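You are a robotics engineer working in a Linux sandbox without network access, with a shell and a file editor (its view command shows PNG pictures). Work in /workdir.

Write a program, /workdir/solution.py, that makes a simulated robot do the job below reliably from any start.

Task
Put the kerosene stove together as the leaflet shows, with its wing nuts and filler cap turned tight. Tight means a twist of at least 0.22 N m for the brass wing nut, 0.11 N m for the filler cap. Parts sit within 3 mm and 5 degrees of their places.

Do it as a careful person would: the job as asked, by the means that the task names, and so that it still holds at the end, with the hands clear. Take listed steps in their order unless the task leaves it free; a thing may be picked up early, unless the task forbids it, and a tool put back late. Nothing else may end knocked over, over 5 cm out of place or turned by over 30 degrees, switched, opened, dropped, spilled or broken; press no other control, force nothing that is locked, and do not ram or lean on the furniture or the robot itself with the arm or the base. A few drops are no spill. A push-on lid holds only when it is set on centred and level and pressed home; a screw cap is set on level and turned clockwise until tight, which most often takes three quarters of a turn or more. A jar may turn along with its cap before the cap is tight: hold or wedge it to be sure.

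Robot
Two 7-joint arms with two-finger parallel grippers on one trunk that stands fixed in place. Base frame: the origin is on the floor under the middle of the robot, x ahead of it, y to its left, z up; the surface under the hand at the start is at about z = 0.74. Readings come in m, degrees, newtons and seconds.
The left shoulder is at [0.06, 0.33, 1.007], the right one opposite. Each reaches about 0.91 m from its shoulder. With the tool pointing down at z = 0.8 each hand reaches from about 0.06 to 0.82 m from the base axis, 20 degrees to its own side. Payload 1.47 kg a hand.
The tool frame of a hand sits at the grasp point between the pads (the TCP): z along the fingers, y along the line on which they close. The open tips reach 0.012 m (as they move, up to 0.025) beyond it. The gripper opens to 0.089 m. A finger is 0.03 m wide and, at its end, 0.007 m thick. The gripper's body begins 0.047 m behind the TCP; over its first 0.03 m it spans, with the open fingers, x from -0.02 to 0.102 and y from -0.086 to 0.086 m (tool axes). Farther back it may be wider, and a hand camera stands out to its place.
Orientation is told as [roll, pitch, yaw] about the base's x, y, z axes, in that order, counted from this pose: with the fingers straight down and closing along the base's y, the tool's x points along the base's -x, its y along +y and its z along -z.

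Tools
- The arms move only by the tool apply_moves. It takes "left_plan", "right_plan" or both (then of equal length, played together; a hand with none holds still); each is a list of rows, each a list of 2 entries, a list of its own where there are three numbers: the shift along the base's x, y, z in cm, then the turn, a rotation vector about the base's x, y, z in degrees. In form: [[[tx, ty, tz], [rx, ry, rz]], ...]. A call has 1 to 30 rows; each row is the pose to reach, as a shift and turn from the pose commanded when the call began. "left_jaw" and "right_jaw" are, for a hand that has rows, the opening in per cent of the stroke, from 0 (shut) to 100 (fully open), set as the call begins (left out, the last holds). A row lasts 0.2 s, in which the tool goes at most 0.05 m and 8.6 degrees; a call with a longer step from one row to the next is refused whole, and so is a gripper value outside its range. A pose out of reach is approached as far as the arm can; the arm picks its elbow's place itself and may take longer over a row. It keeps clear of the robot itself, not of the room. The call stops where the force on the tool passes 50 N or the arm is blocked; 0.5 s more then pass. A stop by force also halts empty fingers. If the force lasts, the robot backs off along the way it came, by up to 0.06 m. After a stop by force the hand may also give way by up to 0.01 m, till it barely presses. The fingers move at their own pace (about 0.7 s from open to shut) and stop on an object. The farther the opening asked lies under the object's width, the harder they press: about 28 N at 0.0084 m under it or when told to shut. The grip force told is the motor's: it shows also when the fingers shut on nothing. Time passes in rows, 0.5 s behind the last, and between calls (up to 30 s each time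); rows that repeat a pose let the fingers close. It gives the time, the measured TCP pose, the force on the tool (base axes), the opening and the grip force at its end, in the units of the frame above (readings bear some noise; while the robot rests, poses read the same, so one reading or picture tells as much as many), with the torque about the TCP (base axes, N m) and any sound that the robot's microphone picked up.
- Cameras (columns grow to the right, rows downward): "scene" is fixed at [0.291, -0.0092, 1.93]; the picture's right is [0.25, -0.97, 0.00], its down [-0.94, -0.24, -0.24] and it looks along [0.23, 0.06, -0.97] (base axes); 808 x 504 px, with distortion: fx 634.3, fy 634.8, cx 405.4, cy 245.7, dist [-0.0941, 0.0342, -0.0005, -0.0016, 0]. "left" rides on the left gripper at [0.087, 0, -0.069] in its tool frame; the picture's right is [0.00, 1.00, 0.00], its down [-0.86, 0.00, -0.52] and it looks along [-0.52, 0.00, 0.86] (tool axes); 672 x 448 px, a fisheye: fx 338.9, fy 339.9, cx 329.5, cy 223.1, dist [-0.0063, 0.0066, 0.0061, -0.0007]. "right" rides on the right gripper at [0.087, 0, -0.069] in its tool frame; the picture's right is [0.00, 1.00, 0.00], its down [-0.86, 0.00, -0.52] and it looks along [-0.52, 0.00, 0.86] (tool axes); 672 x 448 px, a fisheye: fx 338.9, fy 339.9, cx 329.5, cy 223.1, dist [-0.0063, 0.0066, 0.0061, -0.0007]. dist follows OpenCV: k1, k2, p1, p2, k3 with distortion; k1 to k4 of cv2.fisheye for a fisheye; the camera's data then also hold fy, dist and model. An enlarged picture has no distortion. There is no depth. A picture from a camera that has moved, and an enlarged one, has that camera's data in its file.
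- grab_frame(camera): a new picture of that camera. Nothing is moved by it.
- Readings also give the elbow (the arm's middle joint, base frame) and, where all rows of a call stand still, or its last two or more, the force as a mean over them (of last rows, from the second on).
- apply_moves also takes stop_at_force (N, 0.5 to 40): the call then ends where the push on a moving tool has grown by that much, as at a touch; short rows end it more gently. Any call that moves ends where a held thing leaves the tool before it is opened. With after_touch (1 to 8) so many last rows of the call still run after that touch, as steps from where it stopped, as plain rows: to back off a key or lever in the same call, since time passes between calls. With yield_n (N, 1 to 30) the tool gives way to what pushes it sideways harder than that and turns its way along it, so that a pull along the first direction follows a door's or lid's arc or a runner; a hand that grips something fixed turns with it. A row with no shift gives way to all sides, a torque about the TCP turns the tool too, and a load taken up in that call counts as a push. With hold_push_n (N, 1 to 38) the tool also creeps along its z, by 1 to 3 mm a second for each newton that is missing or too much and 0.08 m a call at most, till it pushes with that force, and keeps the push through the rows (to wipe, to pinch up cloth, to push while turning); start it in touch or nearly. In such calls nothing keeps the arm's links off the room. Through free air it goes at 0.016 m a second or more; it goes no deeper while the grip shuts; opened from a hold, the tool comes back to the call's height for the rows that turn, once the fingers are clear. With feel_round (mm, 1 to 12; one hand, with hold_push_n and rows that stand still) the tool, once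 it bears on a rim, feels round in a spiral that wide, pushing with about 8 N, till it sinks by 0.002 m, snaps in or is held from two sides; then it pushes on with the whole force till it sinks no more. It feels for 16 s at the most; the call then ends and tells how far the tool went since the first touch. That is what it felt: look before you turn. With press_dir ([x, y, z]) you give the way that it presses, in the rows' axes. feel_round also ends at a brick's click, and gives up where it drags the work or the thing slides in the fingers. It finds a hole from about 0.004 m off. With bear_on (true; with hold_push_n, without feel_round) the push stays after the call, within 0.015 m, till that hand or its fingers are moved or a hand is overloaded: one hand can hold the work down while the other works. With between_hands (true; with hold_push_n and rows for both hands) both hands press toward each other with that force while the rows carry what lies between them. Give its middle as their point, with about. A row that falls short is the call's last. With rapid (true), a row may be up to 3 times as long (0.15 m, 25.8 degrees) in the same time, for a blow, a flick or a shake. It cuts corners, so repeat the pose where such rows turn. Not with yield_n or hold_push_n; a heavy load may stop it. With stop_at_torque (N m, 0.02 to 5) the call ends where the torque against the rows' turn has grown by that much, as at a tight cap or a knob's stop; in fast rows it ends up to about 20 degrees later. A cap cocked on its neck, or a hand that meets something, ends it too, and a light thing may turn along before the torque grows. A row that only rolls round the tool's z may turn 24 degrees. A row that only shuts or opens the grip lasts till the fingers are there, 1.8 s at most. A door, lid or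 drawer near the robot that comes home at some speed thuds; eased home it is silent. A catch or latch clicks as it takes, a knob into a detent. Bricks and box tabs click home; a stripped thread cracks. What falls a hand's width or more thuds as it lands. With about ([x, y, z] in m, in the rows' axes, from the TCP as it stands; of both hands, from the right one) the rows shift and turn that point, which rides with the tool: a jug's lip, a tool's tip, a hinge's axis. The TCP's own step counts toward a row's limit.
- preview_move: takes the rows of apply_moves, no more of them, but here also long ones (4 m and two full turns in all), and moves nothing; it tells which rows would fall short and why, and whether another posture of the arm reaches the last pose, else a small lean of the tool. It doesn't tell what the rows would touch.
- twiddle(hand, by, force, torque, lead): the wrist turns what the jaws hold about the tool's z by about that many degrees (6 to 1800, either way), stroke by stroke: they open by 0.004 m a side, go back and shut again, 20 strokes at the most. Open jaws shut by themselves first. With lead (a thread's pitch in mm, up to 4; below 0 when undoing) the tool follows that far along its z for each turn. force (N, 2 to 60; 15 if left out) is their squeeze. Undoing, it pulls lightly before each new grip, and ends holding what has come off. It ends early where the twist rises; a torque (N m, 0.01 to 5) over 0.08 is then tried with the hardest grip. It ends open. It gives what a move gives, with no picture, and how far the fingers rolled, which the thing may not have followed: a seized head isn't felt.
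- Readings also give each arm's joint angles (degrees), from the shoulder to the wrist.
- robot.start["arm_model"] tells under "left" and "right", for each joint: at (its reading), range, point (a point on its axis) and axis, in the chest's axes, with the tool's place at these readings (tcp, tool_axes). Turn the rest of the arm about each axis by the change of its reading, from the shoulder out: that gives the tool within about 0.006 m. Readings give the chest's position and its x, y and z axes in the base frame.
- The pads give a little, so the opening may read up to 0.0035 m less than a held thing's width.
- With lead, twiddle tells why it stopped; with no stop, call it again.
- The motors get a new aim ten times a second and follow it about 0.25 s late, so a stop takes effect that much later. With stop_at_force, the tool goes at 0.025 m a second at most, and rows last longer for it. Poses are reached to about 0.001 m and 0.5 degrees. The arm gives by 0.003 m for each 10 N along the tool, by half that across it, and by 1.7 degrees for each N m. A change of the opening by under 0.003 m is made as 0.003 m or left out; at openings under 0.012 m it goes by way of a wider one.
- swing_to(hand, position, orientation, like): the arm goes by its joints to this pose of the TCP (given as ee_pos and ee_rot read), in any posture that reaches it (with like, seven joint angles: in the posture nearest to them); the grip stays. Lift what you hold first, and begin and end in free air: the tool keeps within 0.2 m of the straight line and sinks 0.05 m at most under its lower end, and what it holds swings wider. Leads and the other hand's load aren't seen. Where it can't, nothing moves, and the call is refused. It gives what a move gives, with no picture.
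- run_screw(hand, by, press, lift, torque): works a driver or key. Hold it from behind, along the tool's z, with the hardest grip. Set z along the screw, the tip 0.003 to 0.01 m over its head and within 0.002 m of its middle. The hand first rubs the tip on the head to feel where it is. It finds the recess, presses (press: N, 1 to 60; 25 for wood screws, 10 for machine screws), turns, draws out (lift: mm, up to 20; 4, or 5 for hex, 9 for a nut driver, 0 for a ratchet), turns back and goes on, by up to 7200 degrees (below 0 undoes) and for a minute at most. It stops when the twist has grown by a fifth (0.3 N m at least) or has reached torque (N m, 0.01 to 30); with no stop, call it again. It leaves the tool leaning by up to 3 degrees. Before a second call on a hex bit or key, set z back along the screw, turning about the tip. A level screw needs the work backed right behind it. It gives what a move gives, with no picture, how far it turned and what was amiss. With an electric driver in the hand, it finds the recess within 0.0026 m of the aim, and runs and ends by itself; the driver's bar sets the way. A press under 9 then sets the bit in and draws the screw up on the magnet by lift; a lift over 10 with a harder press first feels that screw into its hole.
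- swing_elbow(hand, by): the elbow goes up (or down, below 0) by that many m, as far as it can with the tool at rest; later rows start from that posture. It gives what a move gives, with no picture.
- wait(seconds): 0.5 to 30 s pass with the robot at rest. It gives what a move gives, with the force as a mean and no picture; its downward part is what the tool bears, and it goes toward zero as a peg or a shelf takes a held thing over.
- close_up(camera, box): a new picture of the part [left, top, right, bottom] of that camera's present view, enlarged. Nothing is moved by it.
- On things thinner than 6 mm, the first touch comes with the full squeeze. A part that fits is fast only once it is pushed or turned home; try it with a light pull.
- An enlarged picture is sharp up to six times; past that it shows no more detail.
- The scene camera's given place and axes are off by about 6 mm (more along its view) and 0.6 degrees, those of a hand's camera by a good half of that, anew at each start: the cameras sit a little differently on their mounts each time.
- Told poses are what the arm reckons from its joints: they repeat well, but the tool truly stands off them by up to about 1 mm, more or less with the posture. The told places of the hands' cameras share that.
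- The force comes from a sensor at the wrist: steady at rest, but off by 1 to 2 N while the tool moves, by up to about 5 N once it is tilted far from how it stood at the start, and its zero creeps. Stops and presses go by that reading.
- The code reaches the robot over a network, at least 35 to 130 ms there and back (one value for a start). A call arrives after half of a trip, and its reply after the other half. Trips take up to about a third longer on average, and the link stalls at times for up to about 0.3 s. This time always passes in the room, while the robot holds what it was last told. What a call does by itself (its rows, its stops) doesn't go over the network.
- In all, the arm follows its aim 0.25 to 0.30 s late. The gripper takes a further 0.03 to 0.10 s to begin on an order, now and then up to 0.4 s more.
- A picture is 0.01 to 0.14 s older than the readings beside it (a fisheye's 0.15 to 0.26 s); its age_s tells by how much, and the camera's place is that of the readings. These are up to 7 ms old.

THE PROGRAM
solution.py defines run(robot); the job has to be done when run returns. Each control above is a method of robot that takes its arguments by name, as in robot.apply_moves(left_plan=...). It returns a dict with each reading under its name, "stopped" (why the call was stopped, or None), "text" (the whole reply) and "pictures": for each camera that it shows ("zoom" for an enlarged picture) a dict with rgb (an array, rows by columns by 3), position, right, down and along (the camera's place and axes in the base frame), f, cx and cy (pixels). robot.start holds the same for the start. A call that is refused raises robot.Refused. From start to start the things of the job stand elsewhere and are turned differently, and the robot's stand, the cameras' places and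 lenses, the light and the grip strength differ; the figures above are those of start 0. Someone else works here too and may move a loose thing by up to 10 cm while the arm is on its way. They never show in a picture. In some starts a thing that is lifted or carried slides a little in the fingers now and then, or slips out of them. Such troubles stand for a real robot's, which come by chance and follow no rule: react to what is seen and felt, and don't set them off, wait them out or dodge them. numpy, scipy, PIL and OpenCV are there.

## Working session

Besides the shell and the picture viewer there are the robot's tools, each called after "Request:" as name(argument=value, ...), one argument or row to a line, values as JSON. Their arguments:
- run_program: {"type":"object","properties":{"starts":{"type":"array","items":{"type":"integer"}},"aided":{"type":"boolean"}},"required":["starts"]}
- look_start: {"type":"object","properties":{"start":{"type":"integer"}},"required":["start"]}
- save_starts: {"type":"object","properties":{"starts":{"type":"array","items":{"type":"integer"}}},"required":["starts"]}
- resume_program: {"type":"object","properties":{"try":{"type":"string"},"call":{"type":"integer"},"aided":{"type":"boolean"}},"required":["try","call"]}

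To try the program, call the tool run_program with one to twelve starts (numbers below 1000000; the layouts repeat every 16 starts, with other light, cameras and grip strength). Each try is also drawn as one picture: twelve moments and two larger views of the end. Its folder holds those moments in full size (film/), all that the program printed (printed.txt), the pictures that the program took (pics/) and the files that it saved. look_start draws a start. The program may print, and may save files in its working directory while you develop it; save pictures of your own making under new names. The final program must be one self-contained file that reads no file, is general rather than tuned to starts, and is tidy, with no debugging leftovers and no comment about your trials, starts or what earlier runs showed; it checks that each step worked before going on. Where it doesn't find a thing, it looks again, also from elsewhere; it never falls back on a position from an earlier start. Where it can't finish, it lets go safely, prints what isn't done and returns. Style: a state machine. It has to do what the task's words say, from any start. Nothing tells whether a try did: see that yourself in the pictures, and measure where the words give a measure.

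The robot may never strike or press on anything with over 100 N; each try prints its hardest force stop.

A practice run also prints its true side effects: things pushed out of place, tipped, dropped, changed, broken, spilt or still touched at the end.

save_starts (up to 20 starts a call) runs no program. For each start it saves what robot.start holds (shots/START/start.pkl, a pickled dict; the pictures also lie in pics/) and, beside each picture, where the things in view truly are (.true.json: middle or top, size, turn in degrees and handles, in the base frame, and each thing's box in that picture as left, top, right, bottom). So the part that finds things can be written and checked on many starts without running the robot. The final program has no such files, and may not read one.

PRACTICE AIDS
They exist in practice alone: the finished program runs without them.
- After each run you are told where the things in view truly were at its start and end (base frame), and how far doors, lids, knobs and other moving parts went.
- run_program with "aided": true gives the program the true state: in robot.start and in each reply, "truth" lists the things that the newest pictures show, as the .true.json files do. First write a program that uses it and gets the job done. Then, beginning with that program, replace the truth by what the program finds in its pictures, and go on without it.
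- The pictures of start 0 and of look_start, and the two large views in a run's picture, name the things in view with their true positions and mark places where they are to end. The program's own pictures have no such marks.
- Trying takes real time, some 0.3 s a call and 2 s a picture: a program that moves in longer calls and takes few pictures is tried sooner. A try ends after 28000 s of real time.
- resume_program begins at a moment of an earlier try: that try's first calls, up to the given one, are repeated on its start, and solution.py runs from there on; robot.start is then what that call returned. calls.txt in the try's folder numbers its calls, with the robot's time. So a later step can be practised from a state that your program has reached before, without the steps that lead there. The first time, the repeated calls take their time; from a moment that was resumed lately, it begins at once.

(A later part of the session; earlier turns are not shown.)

```bash
cd /workdir && ls -la . src dev && wc -l src/* && cat src/a_geometry.py
```

```text
.:
total 100
drwxr-xr-x  9 agent agent  4096 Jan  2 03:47 .
drwxr-xr-x 22 root  root   4096 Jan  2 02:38 ..
drwxr-xr-x  2 agent agent  4096 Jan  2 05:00 dev
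drwxr-xr-x  2 agent agent  4096 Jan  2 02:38 pics
drwxr-xr-x 37 agent agent  4096 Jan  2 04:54 runs
drwxr-xr-x 18 agent agent  4096 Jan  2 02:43 shots
-rw-r--r--  1 agent agent 63868 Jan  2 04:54 solution.py
drwxr-xr-x  2 agent agent  4096 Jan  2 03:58 src
drwxr-xr-x  3 agent agent  4096 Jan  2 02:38 start0
drwxr-xr-x  2 agent agent  4096 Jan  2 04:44 v

dev:
total 204
drwxr-xr-x 2 agent agent  4096 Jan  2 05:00 .
drwxr-xr-x 9 agent agent  4096 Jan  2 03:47 ..
-rw-r--r-- 1 agent agent  2471 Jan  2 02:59 ba.py
-rwxr-xr-x 1 agent agent   133 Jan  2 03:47 build.sh
-rw-r--r-- 1 agent agent  2063 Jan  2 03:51 col.py
-rw-r--r-- 1 agent agent  1190 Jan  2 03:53 det.py
-rw-r--r-- 1 agent agent   440 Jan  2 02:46 e1.py
-rw-r--r-- 1 agent agent   332 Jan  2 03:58 e10.py
-rw-r--r-- 1 agent agent   521 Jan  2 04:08 e11.py
-rw-r--r-- 1 agent agent   414 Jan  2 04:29 e12.py
-rw-r--r-- 1 agent agent   500 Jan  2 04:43 e13.py
-rw-r--r-- 1 agent agent   943 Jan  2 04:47 e14.py
-rw-r--r-- 1 agent agent   425 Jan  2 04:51 e15.py
-rw-r--r-- 1 agent agent  1617 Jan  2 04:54 e16.py
-rw-r--r-- 1 agent agent  1508 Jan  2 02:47 e2.py
-rw-r--r-- 1 agent agent  1058 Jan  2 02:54 e3.py
-rw-r--r-- 1 agent agent  1716 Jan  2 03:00 e4.py
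-rw-r--r-- 1 agent agent   728 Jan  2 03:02 e5.py
-rw-r--r-- 1 agent agent   376 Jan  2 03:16 e6.py
-rw-r--r-- 1 agent agent  1274 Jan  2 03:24 e7.py
-rw-r--r-- 1 agent agent  1344 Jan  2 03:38 e8.py
-rw-r--r-- 1 agent agent   975 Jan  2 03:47 e9.py
-rw-r--r-- 1 agent agent   380 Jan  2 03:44 gv.py
-rw-r--r-- 1 agent agent  3329 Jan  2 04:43 hooks.py
-rw-r--r-- 1 agent agent  1434 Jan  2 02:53 kin.py
-rwxr-xr-x 1 agent agent   214 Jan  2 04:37 last.sh
-rw-r--r-- 1 agent agent  1022 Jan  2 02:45 lay.py
-rw-r--r-- 1 agent agent 58922 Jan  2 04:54 lib.py
-rw-r--r-- 1 agent agent  2793 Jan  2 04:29 mock.py
-rw-r--r-- 1 agent agent   712 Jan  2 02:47 mont.py
-rw-r--r-- 1 agent agent   241 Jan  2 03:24 pk.py
-rw-r--r-- 1 agent agent   976 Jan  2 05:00 pv.py
-rw-r--r-- 1 agent agent  1248 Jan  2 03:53 sv.py
-rw-r--r-- 1 agent agent   627 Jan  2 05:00 t.py
-rw-r--r-- 1 agent agent  2521 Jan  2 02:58 vis.py
-rw-r--r-- 1 agent agent  5645 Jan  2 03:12 xlib.py

src:
total 80
drwxr-xr-x 2 agent agent  4096 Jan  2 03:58 .
drwxr-xr-x 9 agent agent  4096 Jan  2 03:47 ..
-rw-r--r-- 1 agent agent  9589 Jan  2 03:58 a_geometry.py
-rw-r--r-- 1 agent agent  8014 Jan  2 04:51 b_parts.py
-rw-r--r-- 1 agent agent 16956 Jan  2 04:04 c_vision.py
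-rw-r--r-- 1 agent agent  9313 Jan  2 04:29 d_arm.py
-rw-r--r-- 1 agent agent  8400 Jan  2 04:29 e_bench.py
-rw-r--r-- 1 agent agent  6650 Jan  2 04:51 f_task.py
  241 src/a_geometry.py
  169 src/b_parts.py
  328 src/c_vision.py
  182 src/d_arm.py
  175 src/e_bench.py
  142 src/f_task.py
 1237 total
"""Puts the kerosene stove together with a two-armed robot.

The hand cameras find every part by its colour and then fit its edges to a model of it. A small planner
chooses hand, grip and path. A state machine works through the leaflet and checks each step before the next.
Lengths are in metres (in the shape tables in millimetres), angles in degrees, poses are 4 x 4 matrices.
"""
import functools
import itertools
import math
from dataclasses import dataclass

import cv2
import numpy as np
from scipy.spatial.transform import Rotation

MM = 0.001
TABLE = 0.74


class Trouble(Exception):
    """A step did not work out; the text says why."""


# ---------------------------------------------------------------------------------------------- geometry

def frame(position=(0, 0, 0), roll=0.0, pitch=0.0, yaw=0.0):
    """The pose, or the stack of poses, at a position and turned about the base's x, y and z in that order."""
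    angles = np.stack(np.broadcast_arrays(roll, pitch, yaw), -1)
    shape = np.broadcast_shapes(angles.shape, np.shape(position))[:-1]
    pose = np.zeros(shape + (4, 4))
    turns = Rotation.from_euler("xyz", angles.reshape(-1, 3), degrees=True).as_matrix()
    pose[..., :3, :3] = turns.reshape(angles.shape + (3,))
    pose[..., :3, 3] = position
    pose[..., 3, 3] = 1
    return pose


def twist(vector):
    """The pose that shifts by vector[:3] and turns by the rotation vector vector[3:]."""
    pose = np.eye(4)
    pose[:3, :3] = cv2.Rodrigues(np.radians(np.asarray(vector[3:], float)))[0]
    pose[:3, 3] = vector[:3]
    return pose


def shifted(pose, x=0.0, y=0.0, z=0.0):
    """The pose moved along the base's axes."""
    return frame((x, y, z)) @ pose


def carry(pose, points):
    return points @ np.swapaxes(pose[..., :3, :3], -1, -2) + pose[..., None, :3, 3]


def step_between(start, end):
    """The shift and the rotation vector, in the base's axes, that lead from one pose to another."""
    turn = Rotation.from_matrix(end[..., :3, :3] @ np.swapaxes(start[..., :3, :3], -1, -2))
    return end[..., :3, 3] - start[..., :3, 3], turn.as_rotvec(degrees=True)


def length(vectors):
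    return np.linalg.norm(vectors, axis=-1)


def unit(vectors):
    return vectors / np.maximum(length(vectors), 1e-12)[..., None]


def dot(a, b):
    return (a * b).sum(-1)


def wrap(angle, period=360.0):
    return (angle + period / 2) % period - period / 2


def bearing(vector):
    return np.degrees(np.arctan2(vector[..., 1], vector[..., 0]))


def polar(radius, angle):
    return radius * math.cos(math.radians(angle)), radius * math.sin(math.radians(angle))


def lean(pose):
    """The angle between a pose's z axis and the base's."""
    return math.degrees(math.acos(np.clip(pose[2, 2], -1, 1)))


inverse = np.linalg.inv
FINGERS_DOWN = frame(pitch=180)


def tool_pose(position, roll=0.0, pitch=0.0, yaw=0.0):
    return frame(position, roll, pitch, yaw) @ FINGERS_DOWN


def tool_angles(pose):
    return Rotation.from_matrix((pose @ FINGERS_DOWN)[..., :3, :3]).as_euler("xyz", degrees=True)


def span(low, high, step):
    return np.linspace(low, high, max(2, math.ceil(abs(high - low) / step) + 1))


class Tube:
    """An upright hollow or solid cylinder."""

    def __init__(self, outer, inner, low, high, at=(0, 0)):
        self.outer, self.inner, self.low, self.high = np.array([outer, inner, low, high]) * MM
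        self.at = np.array(at) * MM

    def distance(self, points):
        radius = np.hypot(points[..., 0] - self.at[0], points[..., 1] - self.at[1])
        across = np.maximum(radius - self.outer, self.inner - radius) if self.inner else radius - self.outer
        along = np.maximum(points[..., 2] - self.high, self.low - points[..., 2])
        return np.hypot(np.maximum(across, 0), np.maximum(along, 0)) + np.minimum(np.maximum(across, along), 0)

    def hides(self, points, rays, reach):
        """Whether the rays that leave the points meet the tube within their reach."""
        flat, way = points[:, :2] - self.at, rays[:, :2]
        square = np.maximum(dot(way, way), 1e-12)
        nearest = -dot(flat, way) / square
        miss = dot(flat, flat) - nearest ** 2 * square
        outer = np.sqrt(np.maximum((self.outer - 0.3 * MM) ** 2 - miss, 0) / square)
        inner = np.sqrt(np.maximum((self.inner + 0.3 * MM) ** 2 - miss, 0) / square) * (self.inner > 0)
        rise = np.where(np.abs(rays[:, 2]) < 1e-9, 1e-9, rays[:, 2])
        levels = (np.array([[self.low + 0.2 * MM], [self.high - 0.2 * MM]]) - points[:, 2]) / rise
        first, last = np.maximum(levels.min(0), MM), np.minimum(levels.max(0), reach)
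        return ((np.minimum(last, nearest - inner) > np.maximum(first, nearest - outer))
                | (np.minimum(last, nearest + outer) > np.maximum(first, nearest + inner)))

    def skin(self, step):
        rings = [(self.outer, z) for z in span(self.low, self.high, step)]
        rings += [(r, z) for r in span(self.inner, self.outer, step)[:-1] for z in (self.low, self.high)]
        return np.array([(*(self.at + polar(r, angle)), z) for r, z in rings
                         for angle in np.linspace(0, 360, int(6.3 * r / step) + 6, endpoint=False)])


class Box:
    """A box given by its extents, turned about z."""

    def __init__(self, xs, ys, zs, yaw=0):
        extents = np.sort(np.array([xs, ys, zs]) * MM)
        self.half = (extents[:, 1] - extents[:, 0]) / 2
        self.pose = frame(yaw=yaw) @ frame(extents.mean(1))

    def local(self, points):
        return (points - self.pose[:3, 3]) @ self.pose[:3, :3]

    def distance(self, points):
        beyond = np.abs(self.local(points)) - self.half
        return length(np.maximum(beyond, 0)) + np.minimum(beyond.max(-1), 0)

    def hides(self, points, rays, reach):
        start, way = self.local(points), rays @ self.pose[:3, :3]
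        way = np.where(np.abs(way) < 1e-9, 1e-9, way)
        walls = np.stack([(sign * (self.half - 0.3 * MM) - start) / way for sign in (-1, 1)])
        return np.minimum(walls.max(0).min(1), reach) > np.maximum(walls.min(0).max(1), MM)

    def skin(self, step):
        grid = np.array(list(itertools.product(*(span(-half, half, step) for half in self.half))))
        return carry(self.pose, grid[(np.abs(grid) > self.half - 1e-9).any(1)])


def circle(radius, z, at=(0, 0)):
    """An edge, as sample points with their tangents."""
    angles = np.linspace(0, 2 * np.pi, int(16 + 1.2 * radius), endpoint=False)
    cos, sin = np.cos(angles), np.sin(angles)
    points = np.stack([at[0] + radius * cos, at[1] + radius * sin, z + 0 * cos], 1) * MM
    return np.hstack([points, np.stack([-sin, cos, 0 * cos], 1)])


def polyline(*corners, yaw=0, step=3.0):
    """An edge, as sample points with their tangents."""
    corners = carry(frame(yaw=yaw), np.array(corners, float))
    return np.array([np.r_[(a + (b - a) * share) * MM, unit(b - a)] for a, b in zip(corners, corners[1:])
                     for count in [math.ceil(length(b - a) / step)] for share in (np.arange(count) + 0.5) / count])


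class Flank:
    """The side of a cylinder or cone, whose outline depends on where it is seen from."""

    def __init__(self, radii, heights, at=(0, 0)):
        shares = np.linspace(0, 1, 4 + int(abs(heights[1] - heights[0]) / 4))[:, None]
        self.radii = (radii[0] + (radii[1] - radii[0]) * shares) * MM
        self.heights = (heights[0] + (heights[1] - heights[0]) * shares) * MM
        self.slope = (radii[1] - radii[0]) / (heights[1] - heights[0])
        self.at = np.array(at) * MM

    def outline(self, eye):
        offset = eye[:2] - self.at
        cosine = (self.radii[0, 0] + self.slope * (eye[2] - self.heights[0, 0])) / max(length(offset), 1e-9)
        if abs(cosine) > 0.9:
            return np.zeros((0, 6))
        edges = []
        for side in (-1, 1):
            out = np.array(polar(1, bearing(offset) + side * math.degrees(math.acos(cosine))))
            tangent = np.tile(unit(np.r_[self.slope * out, 1]), (len(self.radii), 1))
            edges.append(np.hstack([self.at + self.radii * out, self.heights, tangent]))
        return np.vstack(edges)


class Shape:
    """Solids, for what a thing fills and hides, and edges, for what a camera sees of it."""

    def __init__(self, solids, edges=(), flanks=(), step=7 * MM):
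        self.solids, self.flanks = solids, flanks
        self.edges = np.vstack([np.zeros((0, 6)), *edges])
        self.skin = np.vstack([solid.skin(step) for solid in solids])
        self.radius = length(self.skin[:, :2]).max()
        self.bounds = self.skin.min(0), self.skin.max(0)


@dataclass(eq=False)
class Thing:
    kind: str
    shape: Shape
    pose: np.ndarray

    @property
    def position(self):
        return self.pose[:3, 3]

    def at(self, pose):
        return Thing(self.kind, self.shape, pose)

    def distance(self, points, within=0.05):
        """How far the points are from the thing, told up to a limit."""
        local = (points - self.position) @ self.pose[:3, :3]
        near = ((local > self.shape.bounds[0] - within) & (local < self.shape.bounds[1] + within)).all(-1)
        distances = np.full(near.shape, within)
        if near.any():
            local = local[near]
            distances[near] = np.minimum(within, np.min([solid.distance(local) for solid in self.shape.solids], 0))
        return distances

    def hides(self, points, eye):
        local = carry(inverse(self.pose), np.vstack([eye, points]))
        rays = local[0] - local[1:]
        return np.any([solid.hides(local[1:], unit(rays), length(rays)) for solid in self.shape.solids], 0)
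```

```bash
cd /workdir && cat src/b_parts.py
```

```text
# ------------------------------------------------------------------------------------------------- parts

WICK_TUBES = [polar(34, angle) for angle in range(0, 360, 60)]
POSTS = [polar(96, angle) for angle in (90, 210, 330)]
NECK = polar(93, -90)
GAUGE_TUBE = polar(94.5, 30)
RACK_HOLES = [(x, 0) for x in range(-90, 103, 32)]
BARS = range(0, 360, 72)


def sleeve(outer, height):
    return Shape([Tube(outer, outer - 3, 0, height)],
                 [circle(outer, height), circle(outer - 3, height), circle(outer, 0)],
                 [Flank((outer, outer), (4, height - 4))])


def wing(yaw):
    profile = [(5.5, 9), (7.5, 15), (10, 17.5), (13, 18), (16, 16.5), (17, 13), (15, 8.5), (7.5, 3)]
    return [polyline(*[(x, y, z) for x, z in profile], yaw=yaw, step=1.5) for y in (-1.7, 1.7)]


SHAPES = {
    "tank": Shape(
        [Tube(114, 0, 0, 60), Tube(36, 0, 60, 91), Tube(64, 41, 91, 98.2), Tube(53.9, 48.8, 98, 106.2),
         Tube(27, 0, 91, 98.2), Tube(19, 0, 98, 110.2), Tube(10.4, 8.7, 60, 76.2, NECK),
         Tube(6.6, 4.4, 60, 84.2, GAUGE_TUBE)]
        + [Tube(7.3, 5.3, 60, 101.2, at) for at in WICK_TUBES]
        + [tube for at in POSTS for tube in (Tube(7, 0, 60, 190, at), Tube(3, 0, 190, 211, at))],
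        [circle(19, 110.2), circle(22.05, 98.2), circle(27, 98.2), circle(41, 98.2), circle(48.8, 106.2),
         circle(53.9, 106.2), circle(64, 98.2)]
        + [circle(radius, 101.2, at) for at in WICK_TUBES for radius in (5.3, 7.3)]
        + [circle(radius, 76.2, NECK) for radius in (8.7, 10.4)]
        + [circle(radius, 84.2, GAUGE_TUBE) for radius in (4.4, 6.6)]
        + [edge for at in POSTS for edge in (circle(7, 190, at), circle(2.2, 211, at))],
        [flank for at in POSTS for flank in (Flank((7, 7), (110, 186), at), Flank((3, 3), (193, 209), at))]),
    "rack": Shape(
        [Box((-120, 120), (-25, 25), (0, 32))],
        [polyline((-120, -25, z), (120, -25, z), (120, 25, z), (-120, 25, z), (-120, -25, z)) for z in (0, 32)]),
    "wick": Shape([Tube(4, 0, 0, 60)], [circle(4, 60), circle(4, 51), circle(4, 0)], [Flank((4, 4), (2, 58))]),
    "dipstick": Shape(
        [Tube(3, 0, 0, 33.5), Tube(7.5, 0, 33.5, 51)],
        [circle(1.5, 0), circle(5.5, 51), circle(5.5, 33.5)],
        [Flank((3, 3), (3, 32)), Flank((7.5, 7.5), (36.5, 48))], step=4 * MM),
    "cap": Shape([Tube(15.2, 0, 0, 17)], [circle(15.2, 0), circle(15, 16.8)], [Flank((15.2, 15.2), (2, 14))]),
    "narrow sleeve": sleeve(26, 68),
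    "wide sleeve": sleeve(46, 78),
    "chimney": sleeve(60, 84),
    "spreader": Shape([Tube(22, 0, 0, 6), Tube(28, 0, 6, 9), Tube(7.5, 0, 9, 28)],
                      [circle(28, 9), circle(28, 6)], [Flank((7.5, 7.5), (16, 25))]),
    "plate": Shape(
        [Tube(120.5, 62.2, 0, 2.5), Tube(120.5, 117.5, 0, 12)],
        [circle(120.5, 12), circle(117.5, 12), circle(120.5, 0), circle(62.2, 2.5)]
        + [circle(4, 2.5, at) for at in POSTS]),
    "nut": Shape(
        [Tube(7, 3.15, 0, 9), Box((6, 17), (-1.7, 1.7), (7, 17)), Box((6, 17), (-1.7, 1.7), (7, 17), 180)],
        [circle(7.5, 0), circle(6.5, 9), circle(3.15, 9), *wing(0), *wing(180)],
        [Flank((7.4, 6.6), (1, 8))], step=4 * MM),
    "pan ring": Shape(
        [Tube(60, 54, 0, 6), Tube(72, 54, 6, 10)]
        + [box for yaw in BARS for box in (Box((34, 101), (-3, 3), (29, 41), yaw),
                                           Box((56, 70), (-3, 3), (10, 29), yaw))],
        [circle(72, 10), circle(54, 10)]
        + [polyline((36, y, z), (99, y, z), yaw=yaw, step=5) for yaw in BARS for y in (-3, 3) for z in (29, 41)]),
}


def fingertip(opening):
    """How far the fingertips reach beyond the TCP; the fingers swing on links."""
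    return math.sqrt(0.055 ** 2 - (0.035465 - (0.089 - opening) / 2) ** 2) - 0.030039


def hand_shape(opening):
    """The hand with its camera, in the tool frame."""
    return hand_with_gap(round(2 * opening / MM) / 2)


@functools.cache
def hand_with_gap(gap):
    half, tip = gap / 2, fingertip(gap * MM) / MM
    fingers = [box for side in (-1, 1) for box in (
        Box((-15, 15), (side * half, side * (half + 7)), (tip - 42, tip)),
        Box((-11, 11), (side * (half + 7), side * (half + 13.5)), (tip - 42, tip - 9)),
        Box((-15, 15), (side * (half - 10), side * (half + 19)), (tip - 58, tip - 38)),
        Box((-8, 8), (side * half, side * min(half + 50, 87)), (-95, tip - 52)))]
    body = [Box((-28, 32), (-51, 51), (-150, -45)), Box((-58, -28), (-20, 20), (-120, -80)),
            Box((92, 112), (-18, 18), (-102, -62)), Box((70, 92), (-18, 18), (-102, -74)),
            Box((30, 80), (-5, 5), (-135, -100)), Tube(48, 0, -290, -150)]
    shape = Shape(fingers + body, step=22 * MM)
    shape.skin = np.vstack([shape.skin] + [box.skin(6 * MM) for box in fingers[0::4] + fingers[1::4]])
    shape.solids = fingers + body[:1]
    return shape


@dataclass
class Grip:
    """A way to hold a part: the tool's pose in the part's frame, the part's width there, the opening to come with."""
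    pose: np.ndarray
    width: float
    opening: float
    cost: float = 0.0

    @property
    def release(self):
        return max(self.width + 8 * MM, 13 * MM)

    def turned(self, yaw):
        return Grip(frame(yaw=yaw) @ self.pose, self.width, self.opening, self.cost)


def pinches(point, depth, width, opening, pitches=(0, 10, -10, 20, -20, 30, -30), base=np.eye(4)):
    """Grips on a point, closing along y, with the lowest corner of the fingertips depth under it (all in mm)."""
    grips = []
    for pitch, yaw in itertools.product(pitches, (0, 180)):
        cos, sin = polar(1, abs(pitch))
        inward = min(15, depth / max(2 * sin, 1e-9))
        upward = (depth - inward * sin) / cos
        pad = np.array([np.sign(pitch) * (inward - 15), 0, fingertip(width * MM) / MM - upward])
        pose = base @ tool_pose(np.array(point) * MM, 0, pitch, yaw) @ frame(-pad * MM)
        grips.append(Grip(pose, width * MM, opening * MM, abs(pitch) / 7))
    return grips


ANY_TURN = range(0, 360, 15)
LYING_DIPSTICK = frame((0, 0, 7.8 * MM), pitch=83) @ frame((0, 0, -42.25 * MM))

GRIPS = {
    "wick": (pinches((0, 0, 56), 10, 8, 22, (0, 10, -10, 20, -20)), ANY_TURN[:12]),
    "dipstick": (pinches((0, 0, 7.5), 6.3, 15, 27, (35, 45, 25, 55, 0, 15, -15), inverse(LYING_DIPSTICK)), [0]),
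    "cap": (pinches((0, 0, 11), 7, 30.4, 44, (0,)), ANY_TURN[:12]),
    "narrow sleeve": (pinches((0, 0, 58), 12, 52, 70), ANY_TURN[:12]),
    "spreader": (pinches((0, 0, 22), 9, 15, 34), ANY_TURN[:12]),
    "wide sleeve": (pinches((0, 43.2, 73), 5, 5.7, 22), ANY_TURN),
    "chimney": (pinches((0, 57.5, 79), 5, 5, 22), ANY_TURN),
    "plate": (pinches((0, 0, 1), 1, 58, 65, (0,), frame((0, -90 * MM, 0.7 * MM), roll=-1.5)), ANY_TURN),
    "nut": (pinches((0, 0, 5), 3, 14.5, 26, (0, 10, -10, 20, -20, 30, -30)), [0]),
    "pan ring": (pinches((46, 0, 36), 9, 6, 22), BARS),
    "rack": (pinches((0, 0, 24), 12, 50, 64), [0]),
}


@dataclass
class Seat:
    """Where a part belongs on the tank, with heights in mm.

    Its foot is home at level. Counted from there, it is brought at hover, meets its guide at entry, and is let go
    at drop or, without one, where it bears.
    """
    kind: str
    spot: tuple
    level: float
    hover: float
    entry: float
    drop: float = None
    yaws: range = ANY_TURN

    def pose(self, yaw=0):
        return frame(np.array([*self.spot, self.level]) * MM, yaw=yaw)


MIDDLE = (0, 0)
LEAFLET = ([Seat("wick", spot, 60, 58, 41, 9) for spot in WICK_TUBES]
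           + [Seat("dipstick", GAUGE_TUBE, 60, 40, 24, 3), Seat("cap", NECK, 62, 32, 14),
              Seat("narrow sleeve", MIDDLE, 98.2, 40, 22), Seat("spreader", MIDDLE, 160.2, 25, 6),
              Seat("wide sleeve", MIDDLE, 98.2, 105, 71, 5), Seat("chimney", MIDDLE, 98.2, 105, 78, 6.5),
              Seat("plate", MIDDLE, 190, 36, 21, yaws=range(0, 360, 120))]
           + [Seat("nut", spot, 192.5, 34, 18.5) for spot in POSTS]
           + [Seat("pan ring", MIDDLE, 186.5, 36, 6, yaws=range(-90, 270, 72))])
```

```bash
cd /workdir && cat src/c_vision.py
```

```text
# ------------------------------------------------------------------------------------------------ vision

class View:
    """A picture, with the pose of its camera and of the hand that carries it."""

    def __init__(self, picture, hand, mount, white):
        axes = np.array([picture["right"], picture["down"], picture["along"]]).T
        self.told = frame(picture["position"])
        self.told[:3, :3] = Rotation.from_matrix(axes).as_matrix()
        self.pose = self.told @ mount
        self.hand, self.white = hand, white
        self.focal = np.array([picture["f"], picture.get("fy", picture["f"])])
        self.centre = np.array([picture["cx"], picture["cy"]])
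        self.fisheye = np.array(picture["dist"]) if picture.get("model") == "fisheye" else None
        self.rgb = picture["rgb"]
        self.size = np.array(self.rgb.shape[1::-1])
        self.tones = cv2.GaussianBlur(np.sqrt(self.rgb.astype(np.float32) / 255), (0, 0), 0.8)

    @property
    def eye(self):
        return self.pose[:3, 3]

    def open_field(self):
        """1 where the picture shows the room, 0 where the hand or the lens's rim is in the way."""
        field = (cv2.blur(self.rgb.max(2), (5, 5)) > 3).astype(np.uint8)
        for solid in self.hand.shape.solids:
            pixels = self.project(carry(self.hand.pose, solid.skin(0.02)))
            cv2.fillConvexPoly(field, cv2.convexHull(np.clip(pixels, -3000, 3000).astype(np.int32)), 0)
        return cv2.erode(field, np.ones((9, 9), np.uint8), borderValue=0).astype(np.float32)

    def pixels(self, seen):
        """Where points given in the camera's frame lie in the picture."""
        if self.fisheye is None:
            return seen[..., :2] / np.maximum(seen[..., 2:], 1e-6) * self.focal + self.centre
        aside = np.maximum(length(seen[..., :2]), 1e-12)
        angle = np.arctan2(aside, seen[..., 2])
        angle = angle * np.polyval([*self.fisheye[::-1], 1], np.minimum(angle, 1.3) ** 2)
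        return seen[..., :2] * (angle / aside)[..., None] * self.focal + self.centre

    def project(self, points):
        return self.pixels((points - self.eye) @ self.pose[:3, :3])

    def inside(self, pixels, border=2):
        return ((pixels > border) & (pixels < self.size - 1 - border)).all(-1)

    @staticmethod
    def sample(image, pixels):
        return cv2.remap(image, pixels.astype(np.float32), None, cv2.INTER_LINEAR)

    def visible_edges(self, thing, others):
        """The thing's edge points and tangents, in its own frame, that nothing hides from this camera."""
        eye = carry(inverse(thing.pose), self.eye[None])[0]
        edges = np.vstack([thing.shape.edges] + [flank.outline(eye) for flank in thing.shape.flanks])
        edges = edges[self.inside(self.project(carry(thing.pose, edges[:, :3])))]
        for blocker in (thing, self.hand, *others):
            edges = edges[~blocker.hides(carry(thing.pose, edges[:, :3]), self.eye)]
        return edges

    def trace(self, placed, edges, reach):
        """Looks across each edge point, up to reach to either side, for the picture's own edge."""
        seen = carry(placed, edges[:, :3])
        pixels = self.pixels(seen)
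        along = unit(self.pixels(carry(placed, edges[:, :3] + 0.1 * MM * edges[:, 3:])) - pixels)
        normals = along[:, ::-1] * (1, -1)
        scale = self.focal[0] / np.median(length(seen))
        wide = max(2.0, reach * scale)
        steps = np.arange(-math.ceil(wide) - 1.5, math.ceil(wide) + 1.6, 0.5)
        lines = pixels[:, None] + steps[:, None] * normals[:, None]
        profile = sum(self.sample(self.tones, lines + aside * along[:, None]) for aside in (-1.5, 0, 1.5)) / 3
        contrast, steps = length(profile[:, 4:] - profile[:, :-4]), steps[2:-2]
        before, here, after = contrast[:, :-2], contrast[:, 1:-1], contrast[:, 2:]
        peaks = np.where((here > before) & (here >= after), np.sqrt(here), 0)
        best = np.arange(len(edges)), np.argmax(peaks * np.exp(-(steps[1:-1] / wide) ** 2), 1)
        bend = np.minimum(before[best] - 2 * here[best] + after[best], -1e-6)
        offsets = steps[1:-1][best[1]] + 0.25 * (before[best] - after[best]) / bend
        found = (peaks[best] ** 2 > 0.025) & self.inside(pixels, wide + 3)
        return pixels + offsets[:, None] * normals, normals, found, scale


@dataclass
class Match:
    """How well a fitted model lies on the picture: the share and the number of its edge points that do."""
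    share: float
    count: int


def solve(thing, views, others, place, spread, reaches):
    """Fits parameters so that the thing's edges fall on those of the views.

    place(x) gives the thing's pose in each camera's frame, spread how far each parameter may be from zero,
    reaches how far from the model an edge is looked for in each round.
    """
    spread = np.array(spread, float)
    x = np.zeros(len(spread))
    match = Match(0.0, 0)
    for reach in reaches:
        traced, total = [], 0
        for index, (view, placed) in enumerate(zip(views, place(x * spread))):
            edges = view.visible_edges(thing.at(view.pose @ placed), others)
            if len(edges):
                pixels, normals, found, scale = view.trace(placed, edges, reach)
                noise = max(0.5, 0.15 * MM * scale)
                traced.append((index, edges[found, :3], pixels[found], normals[found] / noise))
                total += len(edges)

        def misfit(trial):
            poses = place(trial * spread)
            return np.concatenate([np.zeros(0)] + [dot(views[index].pixels(carry(poses[index], points)) - pixels, normals)
                                                   for index, points, pixels, normals in traced])

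        errors = misfit(x)
        slopes = np.stack([(misfit(x + 0.01 * axis) - errors) / 0.01 for axis in np.eye(len(x))], 1)
        change = np.zeros(len(x))
        for tolerance in np.geomspace(max(1.0, 4 * reach / MM), 1.0, 6):
            weights = 0.25 / (1 + ((errors + slopes @ change) / tolerance) ** 2) ** 1.5
            change = -np.linalg.solve(slopes.T * weights @ slopes + np.eye(len(x)), slopes.T * weights @ errors + x)
        x += change
        count = int((np.abs(misfit(x)) < 2).sum())
        match = Match(count / max(total, 1), count)
    return x * spread, match


ON_TABLE = (10 * MM, 10 * MM, 0.1 * MM, 0.05, 0.05, 10)
FINE = np.array([2, 1.2, 0.7, 0.5]) * MM


def fit(thing, views, others=(), spread=ON_TABLE, about=None, reaches=FINE):
    """The thing's pose as the views show it, free by spread along and about the axes of the frame about."""
    about = frame(thing.position) if about is None else about
    rest = inverse(about) @ thing.pose
    cameras = [inverse(view.pose) @ about for view in views]
    x, match = solve(thing, views, others, lambda x: [camera @ twist(x) @ rest for camera in cameras],
                     spread, reaches)
    return about @ twist(x) @ rest, match


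def fit_mount(thing, views, others, mount):
    """The way a hand's camera sits on its mount, from views of one thing from several sides."""
    about = frame(thing.position)
    rest = inverse(about) @ thing.pose

    def place(x):
        pose, seat = about @ twist(x[:6]) @ rest, mount @ twist(x[6:12])
        return [inverse(view.told @ seat @ twist(play)) @ pose for view, play in zip(views, x[12:].reshape(-1, 6))]

    spread = [10 * MM, 10 * MM, 0.3 * MM, 0.03, 0.03, 5] + [3 * MM] * 3 + [0.5] * 3
    spread += ([0.2 * MM] * 3 + [0.03] * 3) * len(views)
    x, match = solve(thing, views, others, place, spread, np.array([4, 3, 2, 1.2, 0.7, 0.5]) * MM)
    return about @ twist(x[:6]) @ rest, mount @ twist(x[6:12]), match


def ramp(values, low, high):
    return np.clip((values - low) / (high - low), 0, 1)


COLOURS = {
    "green": lambda red, blue, light: ramp(-red, 0.1, 0.3),
    "red": lambda red, blue, light: ramp(red, 0.4, 0.65),
    "brass": lambda red, blue, light: ramp(-blue, 0.12, 0.45) * ramp(-red, -0.5, -0.35),
    "wood": lambda red, blue, light: ramp(red, 0.04, 0.11) * ramp(-blue, 0.0, 0.08) * ramp(-red, -0.45, -0.35),
    "black": lambda red, blue, light: ramp(-light, 0.4, 0.9) * ramp(-np.abs(red), -0.3, -0.15),
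    "table": lambda red, blue, light: (ramp(-np.abs(red), -0.17, -0.1) * ramp(-np.abs(blue), -0.16, -0.08)
                                       * ramp(light, -0.8, -0.55)),
}


@dataclass
class Looks:
    """How a part shows from above: round edges and a coloured band at one level (all in mm)."""
    level: float
    circles: tuple = ()
    colour: str = None
    band: tuple = (0, 0)
    half_length: float = 0
    symmetry: float = 0


LOOKS = {
    "tank": Looks(98, (27, 41, 64), symmetry=360),
    "plate": Looks(7, (62, 120), "green", (66, 116), symmetry=120),
    "pan ring": Looks(10, (54, 72), "black", (56, 70), symmetry=72),
    "chimney": Looks(84, (57, 60)),
    "wide sleeve": Looks(78, (43, 46)),
    "narrow sleeve": Looks(68, (23, 26)),
    "spreader": Looks(9, (28,), "brass", (0, 26)),
    "rack": Looks(28, (), "wood", (0, 23), half_length=97, symmetry=180),
    "cap": Looks(17, (15,), "red", (0, 14)),
    "dipstick": Looks(8, (), "red", (0, 7), symmetry=360),
    "nut": Looks(9, (), "brass", (0, 8), symmetry=180),
}
CELL = 2 * MM


def table_colour(views):
    """The colour that one camera gives to the bare table."""
    points = np.array(list(itertools.product(span(0.3, 0.8, 0.01), span(-0.45, 0.45, 0.01), [TABLE])))
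    colours = np.vstack([view.sample(view.rgb, pixels[view.inside(pixels)][None])[0]
                         for view in views for pixels in [view.project(points)]]) + 4.0
    ratio = colours[:, 1] / colours[:, 0]
    plain = colours[(ratio > 0.72) & (ratio < 1.15)]
    return np.median(plain[plain[:, 1] > np.percentile(plain[:, 1], 35)], 0)


def coloured(rgb, white, colour):
    """How much each pixel has the colour, from 0 to 1, judged against the table's."""
    red, green, blue = np.moveaxis(np.log((rgb + np.float32(4)) / white.astype(np.float32)), -1, 0)
    return COLOURS[colour](red - green, blue - green, green)


def from_above(views, window, level):
    """For each view, the window of a level plane as it shows from straight above, and the weight of each cell."""
    cells = np.stack(np.meshgrid(*(np.arange(low, high, CELL) for low, high in zip(*window)), [TABLE + level],
                                 indexing="ij"), -1)[:, :, 0].astype(np.float32)
    for view in views:
        pixels = view.project(cells)
        weight = view.sample(view.open_field, pixels) * (view.focal[0] / length(cells - view.eye) ** 2) ** 2
        if weight.any():
            shrink = max(0.3, 0.4 * CELL * view.focal[0] / (view.eye[2] - TABLE - level))
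            yield view, view.sample(cv2.GaussianBlur(view.rgb, (0, 0), shrink), pixels), weight.astype(np.float32)


def votes(looks, views, window):
    """How much each cell of the window looks like the part's middle, and the best turn of a long part there."""
    sums, total = 0, 1e-3
    for view, rgb, weight in from_above(views, window, looks.level * MM):
        tones = np.sqrt(rgb / np.float32(255))
        down, right = (cv2.Sobel(tones, -1, dx, 1 - dx) / 8 for dx in (0, 1))
        strength = dot(down, down) + dot(right, right) + 0.02 ** 2
        layers = [(dot(down, down) - dot(right, right)) / strength, 2 * dot(down, right) / strength,
                  coloured(rgb, view.white, looks.colour) if looks.colour else 0 * weight]
        sums, total = sums + np.array(layers) * weight, total + weight
    if np.isscalar(sums):
        return np.zeros((1, 1)), np.zeros((1, 1))
    layers = (sums / total).astype(np.float32)
    extent = int((max([*looks.circles, looks.band[1]]) + looks.half_length + 16) * MM / CELL)
    x, y = np.mgrid[-extent:extent + 1, -extent:extent + 1] * CELL / MM

    def spread(layer, kernel):
        return cv2.filter2D(layer, -1, kernel.astype(np.float32), borderType=cv2.BORDER_CONSTANT)

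    parts, turns = [], np.zeros(layers[0].shape)
    if looks.circles:
        rings = sum(np.exp(-((np.hypot(x, y) - radius) / 1.5) ** 2) for radius in looks.circles)
        angle = 2 * np.arctan2(y, x)
        parts.append(spread(layers[0], rings * np.cos(angle) / rings.sum())
                     + spread(layers[1], rings * np.sin(angle) / rings.sum()))
    if looks.colour:
        yaws, scores = np.arange(0, 180 if looks.half_length else 1, 4), []
        for cos, sin in (polar(1, yaw) for yaw in yaws):
            radius = np.hypot(np.maximum(np.abs(x * cos + y * sin) - looks.half_length, 0), y * cos - x * sin)
            band = (radius >= looks.band[0]) & (radius <= looks.band[1])
            rim = (radius > looks.band[1] + 5) & (radius < looks.band[1] + 14)
            scores.append(spread(layers[2], band / band.sum() - rim / rim.sum()))
        parts.append(np.max(scores, 0))
        turns = yaws[np.argmax(scores, 0)]
    return np.prod(np.maximum(parts, 0), 0) ** (1 / len(parts)), turns


def resting(kind):
    """The pose of a part that lies on the table, relative to the spot under the middle that it is found by."""
    return LYING_DIPSTICK if kind == "dipstick" else np.eye(4)


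def best_turn(thing, spot, views, yaws):
    """The turn about the spot at which the thing's edges lie on the most contrast."""
    rest = inverse(spot) @ thing.pose
    above = carry(inverse(thing.pose), thing.position[None] + (0, 0, 9))[0]
    edges = np.vstack([thing.shape.edges] + [flank.outline(above) for flank in thing.shape.flanks])
    poses, score = spot @ frame(yaw=yaws) @ rest, 0
    for view in views:
        pixels = view.project(carry(poses, edges[:, :3]))
        along = unit(view.project(carry(poses, edges[:, :3] + 0.1 * MM * edges[:, 3:])) - pixels)
        reach = max(1.2, 0.8 * MM * view.focal[0] / length(thing.position - view.eye))
        across, lengthwise = (length(view.sample(view.tones, pixels + way) - view.sample(view.tones, pixels - way))
                              for way in (reach * along[..., ::-1] * (1, -1), reach * along))
        clear = view.sample(view.open_field, pixels)
        score = score + (clear * (np.minimum(across, 0.25) - np.minimum(lengthwise, 0.25))).mean(1)
    return poses[np.argmax(score)]


def clearest(views, point, others, count=3):
    """The views that show the point best."""
    def sharpness(view):
        pixel = view.project(point[None])
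        hidden = any(thing.hides(point[None], view.eye)[0] for thing in others)
        shown = view.inside(pixel, 15)[0] and view.sample(view.open_field, pixel[None])[0, 0] > 0.5 and not hidden
        return shown * view.focal[0] * (view.eye[2] - point[2]) / length(view.eye - point) ** 2
    return sorted((view for view in views if sharpness(view) > 0), key=sharpness, reverse=True)[:count]


def search(kind, views, others, window, count=1):
    """The likeliest things of a kind that stand or lie within the window, best first, each with its score."""
    looks, shape = LOOKS[kind], SHAPES[kind]
    border = int((shape.radius + 0.015) / CELL)
    window = np.array(window) + np.array([[-1], [1]]) * border * CELL
    scores, turns = votes(looks, views, window)
    scores[:border] = scores[-border:] = scores[:, :border] = scores[:, -border:] = 0
    found = []
    for _ in range(count + 6):
        cell = np.unravel_index(np.argmax(scores), scores.shape)
        vote = float(scores[cell])
        if vote < 0.06 or (len(found) >= count and vote < 0.6 * found[count - 1][0]):
            break
        cv2.circle(scores, (int(cell[1]), int(cell[0])), int(max(0.022, 0.6 * shape.radius) / CELL), 0, -1)
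        spot = frame((*(window[0] + CELL * np.array(cell)), TABLE), yaw=turns[cell])
        thing = Thing(kind, shape, spot @ resting(kind))
        near = [other for other in others if length(other.position - thing.position) < 0.45]
        chosen = clearest(views, spot[:3, 3] + (0, 0, looks.level * MM), near)
        if not chosen or any(other.distance(spot[None, :3, 3] + (0, 0, 2 * MM))[0] < 2 * MM for other in near):
            continue
        if looks.symmetry and not looks.half_length:
            thing.pose = best_turn(thing, spot, chosen, np.arange(0, looks.symmetry, 1.5))
        thing.pose, match = fit_on_table(thing, chosen, near, np.r_[np.clip(shape.radius / 15, 2 * MM, 8 * MM), 3 * MM, FINE])
        if any(other.distance(carry(thing.pose, shape.skin)).min() < -4 * MM for other in near):
            continue
        found = sorted(found + [(vote * math.sqrt(match.share), thing)], key=lambda entry: -entry[0])
    return found[:count]


def fit_on_table(thing, views, others, reaches=FINE):
    """The pose of a thing that rests on the table."""
    if thing.kind != "dipstick":
        return fit(thing, views, others, reaches=reaches)
    head = frame(carry(thing.pose, np.array([[0, 0, 42.25 * MM]]))[0], yaw=bearing(thing.pose[:3, 2]))
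    return fit(thing, views, others, (5 * MM, 5 * MM, 0.2 * MM, 0.01, 1.5, 10), head, reaches)
```

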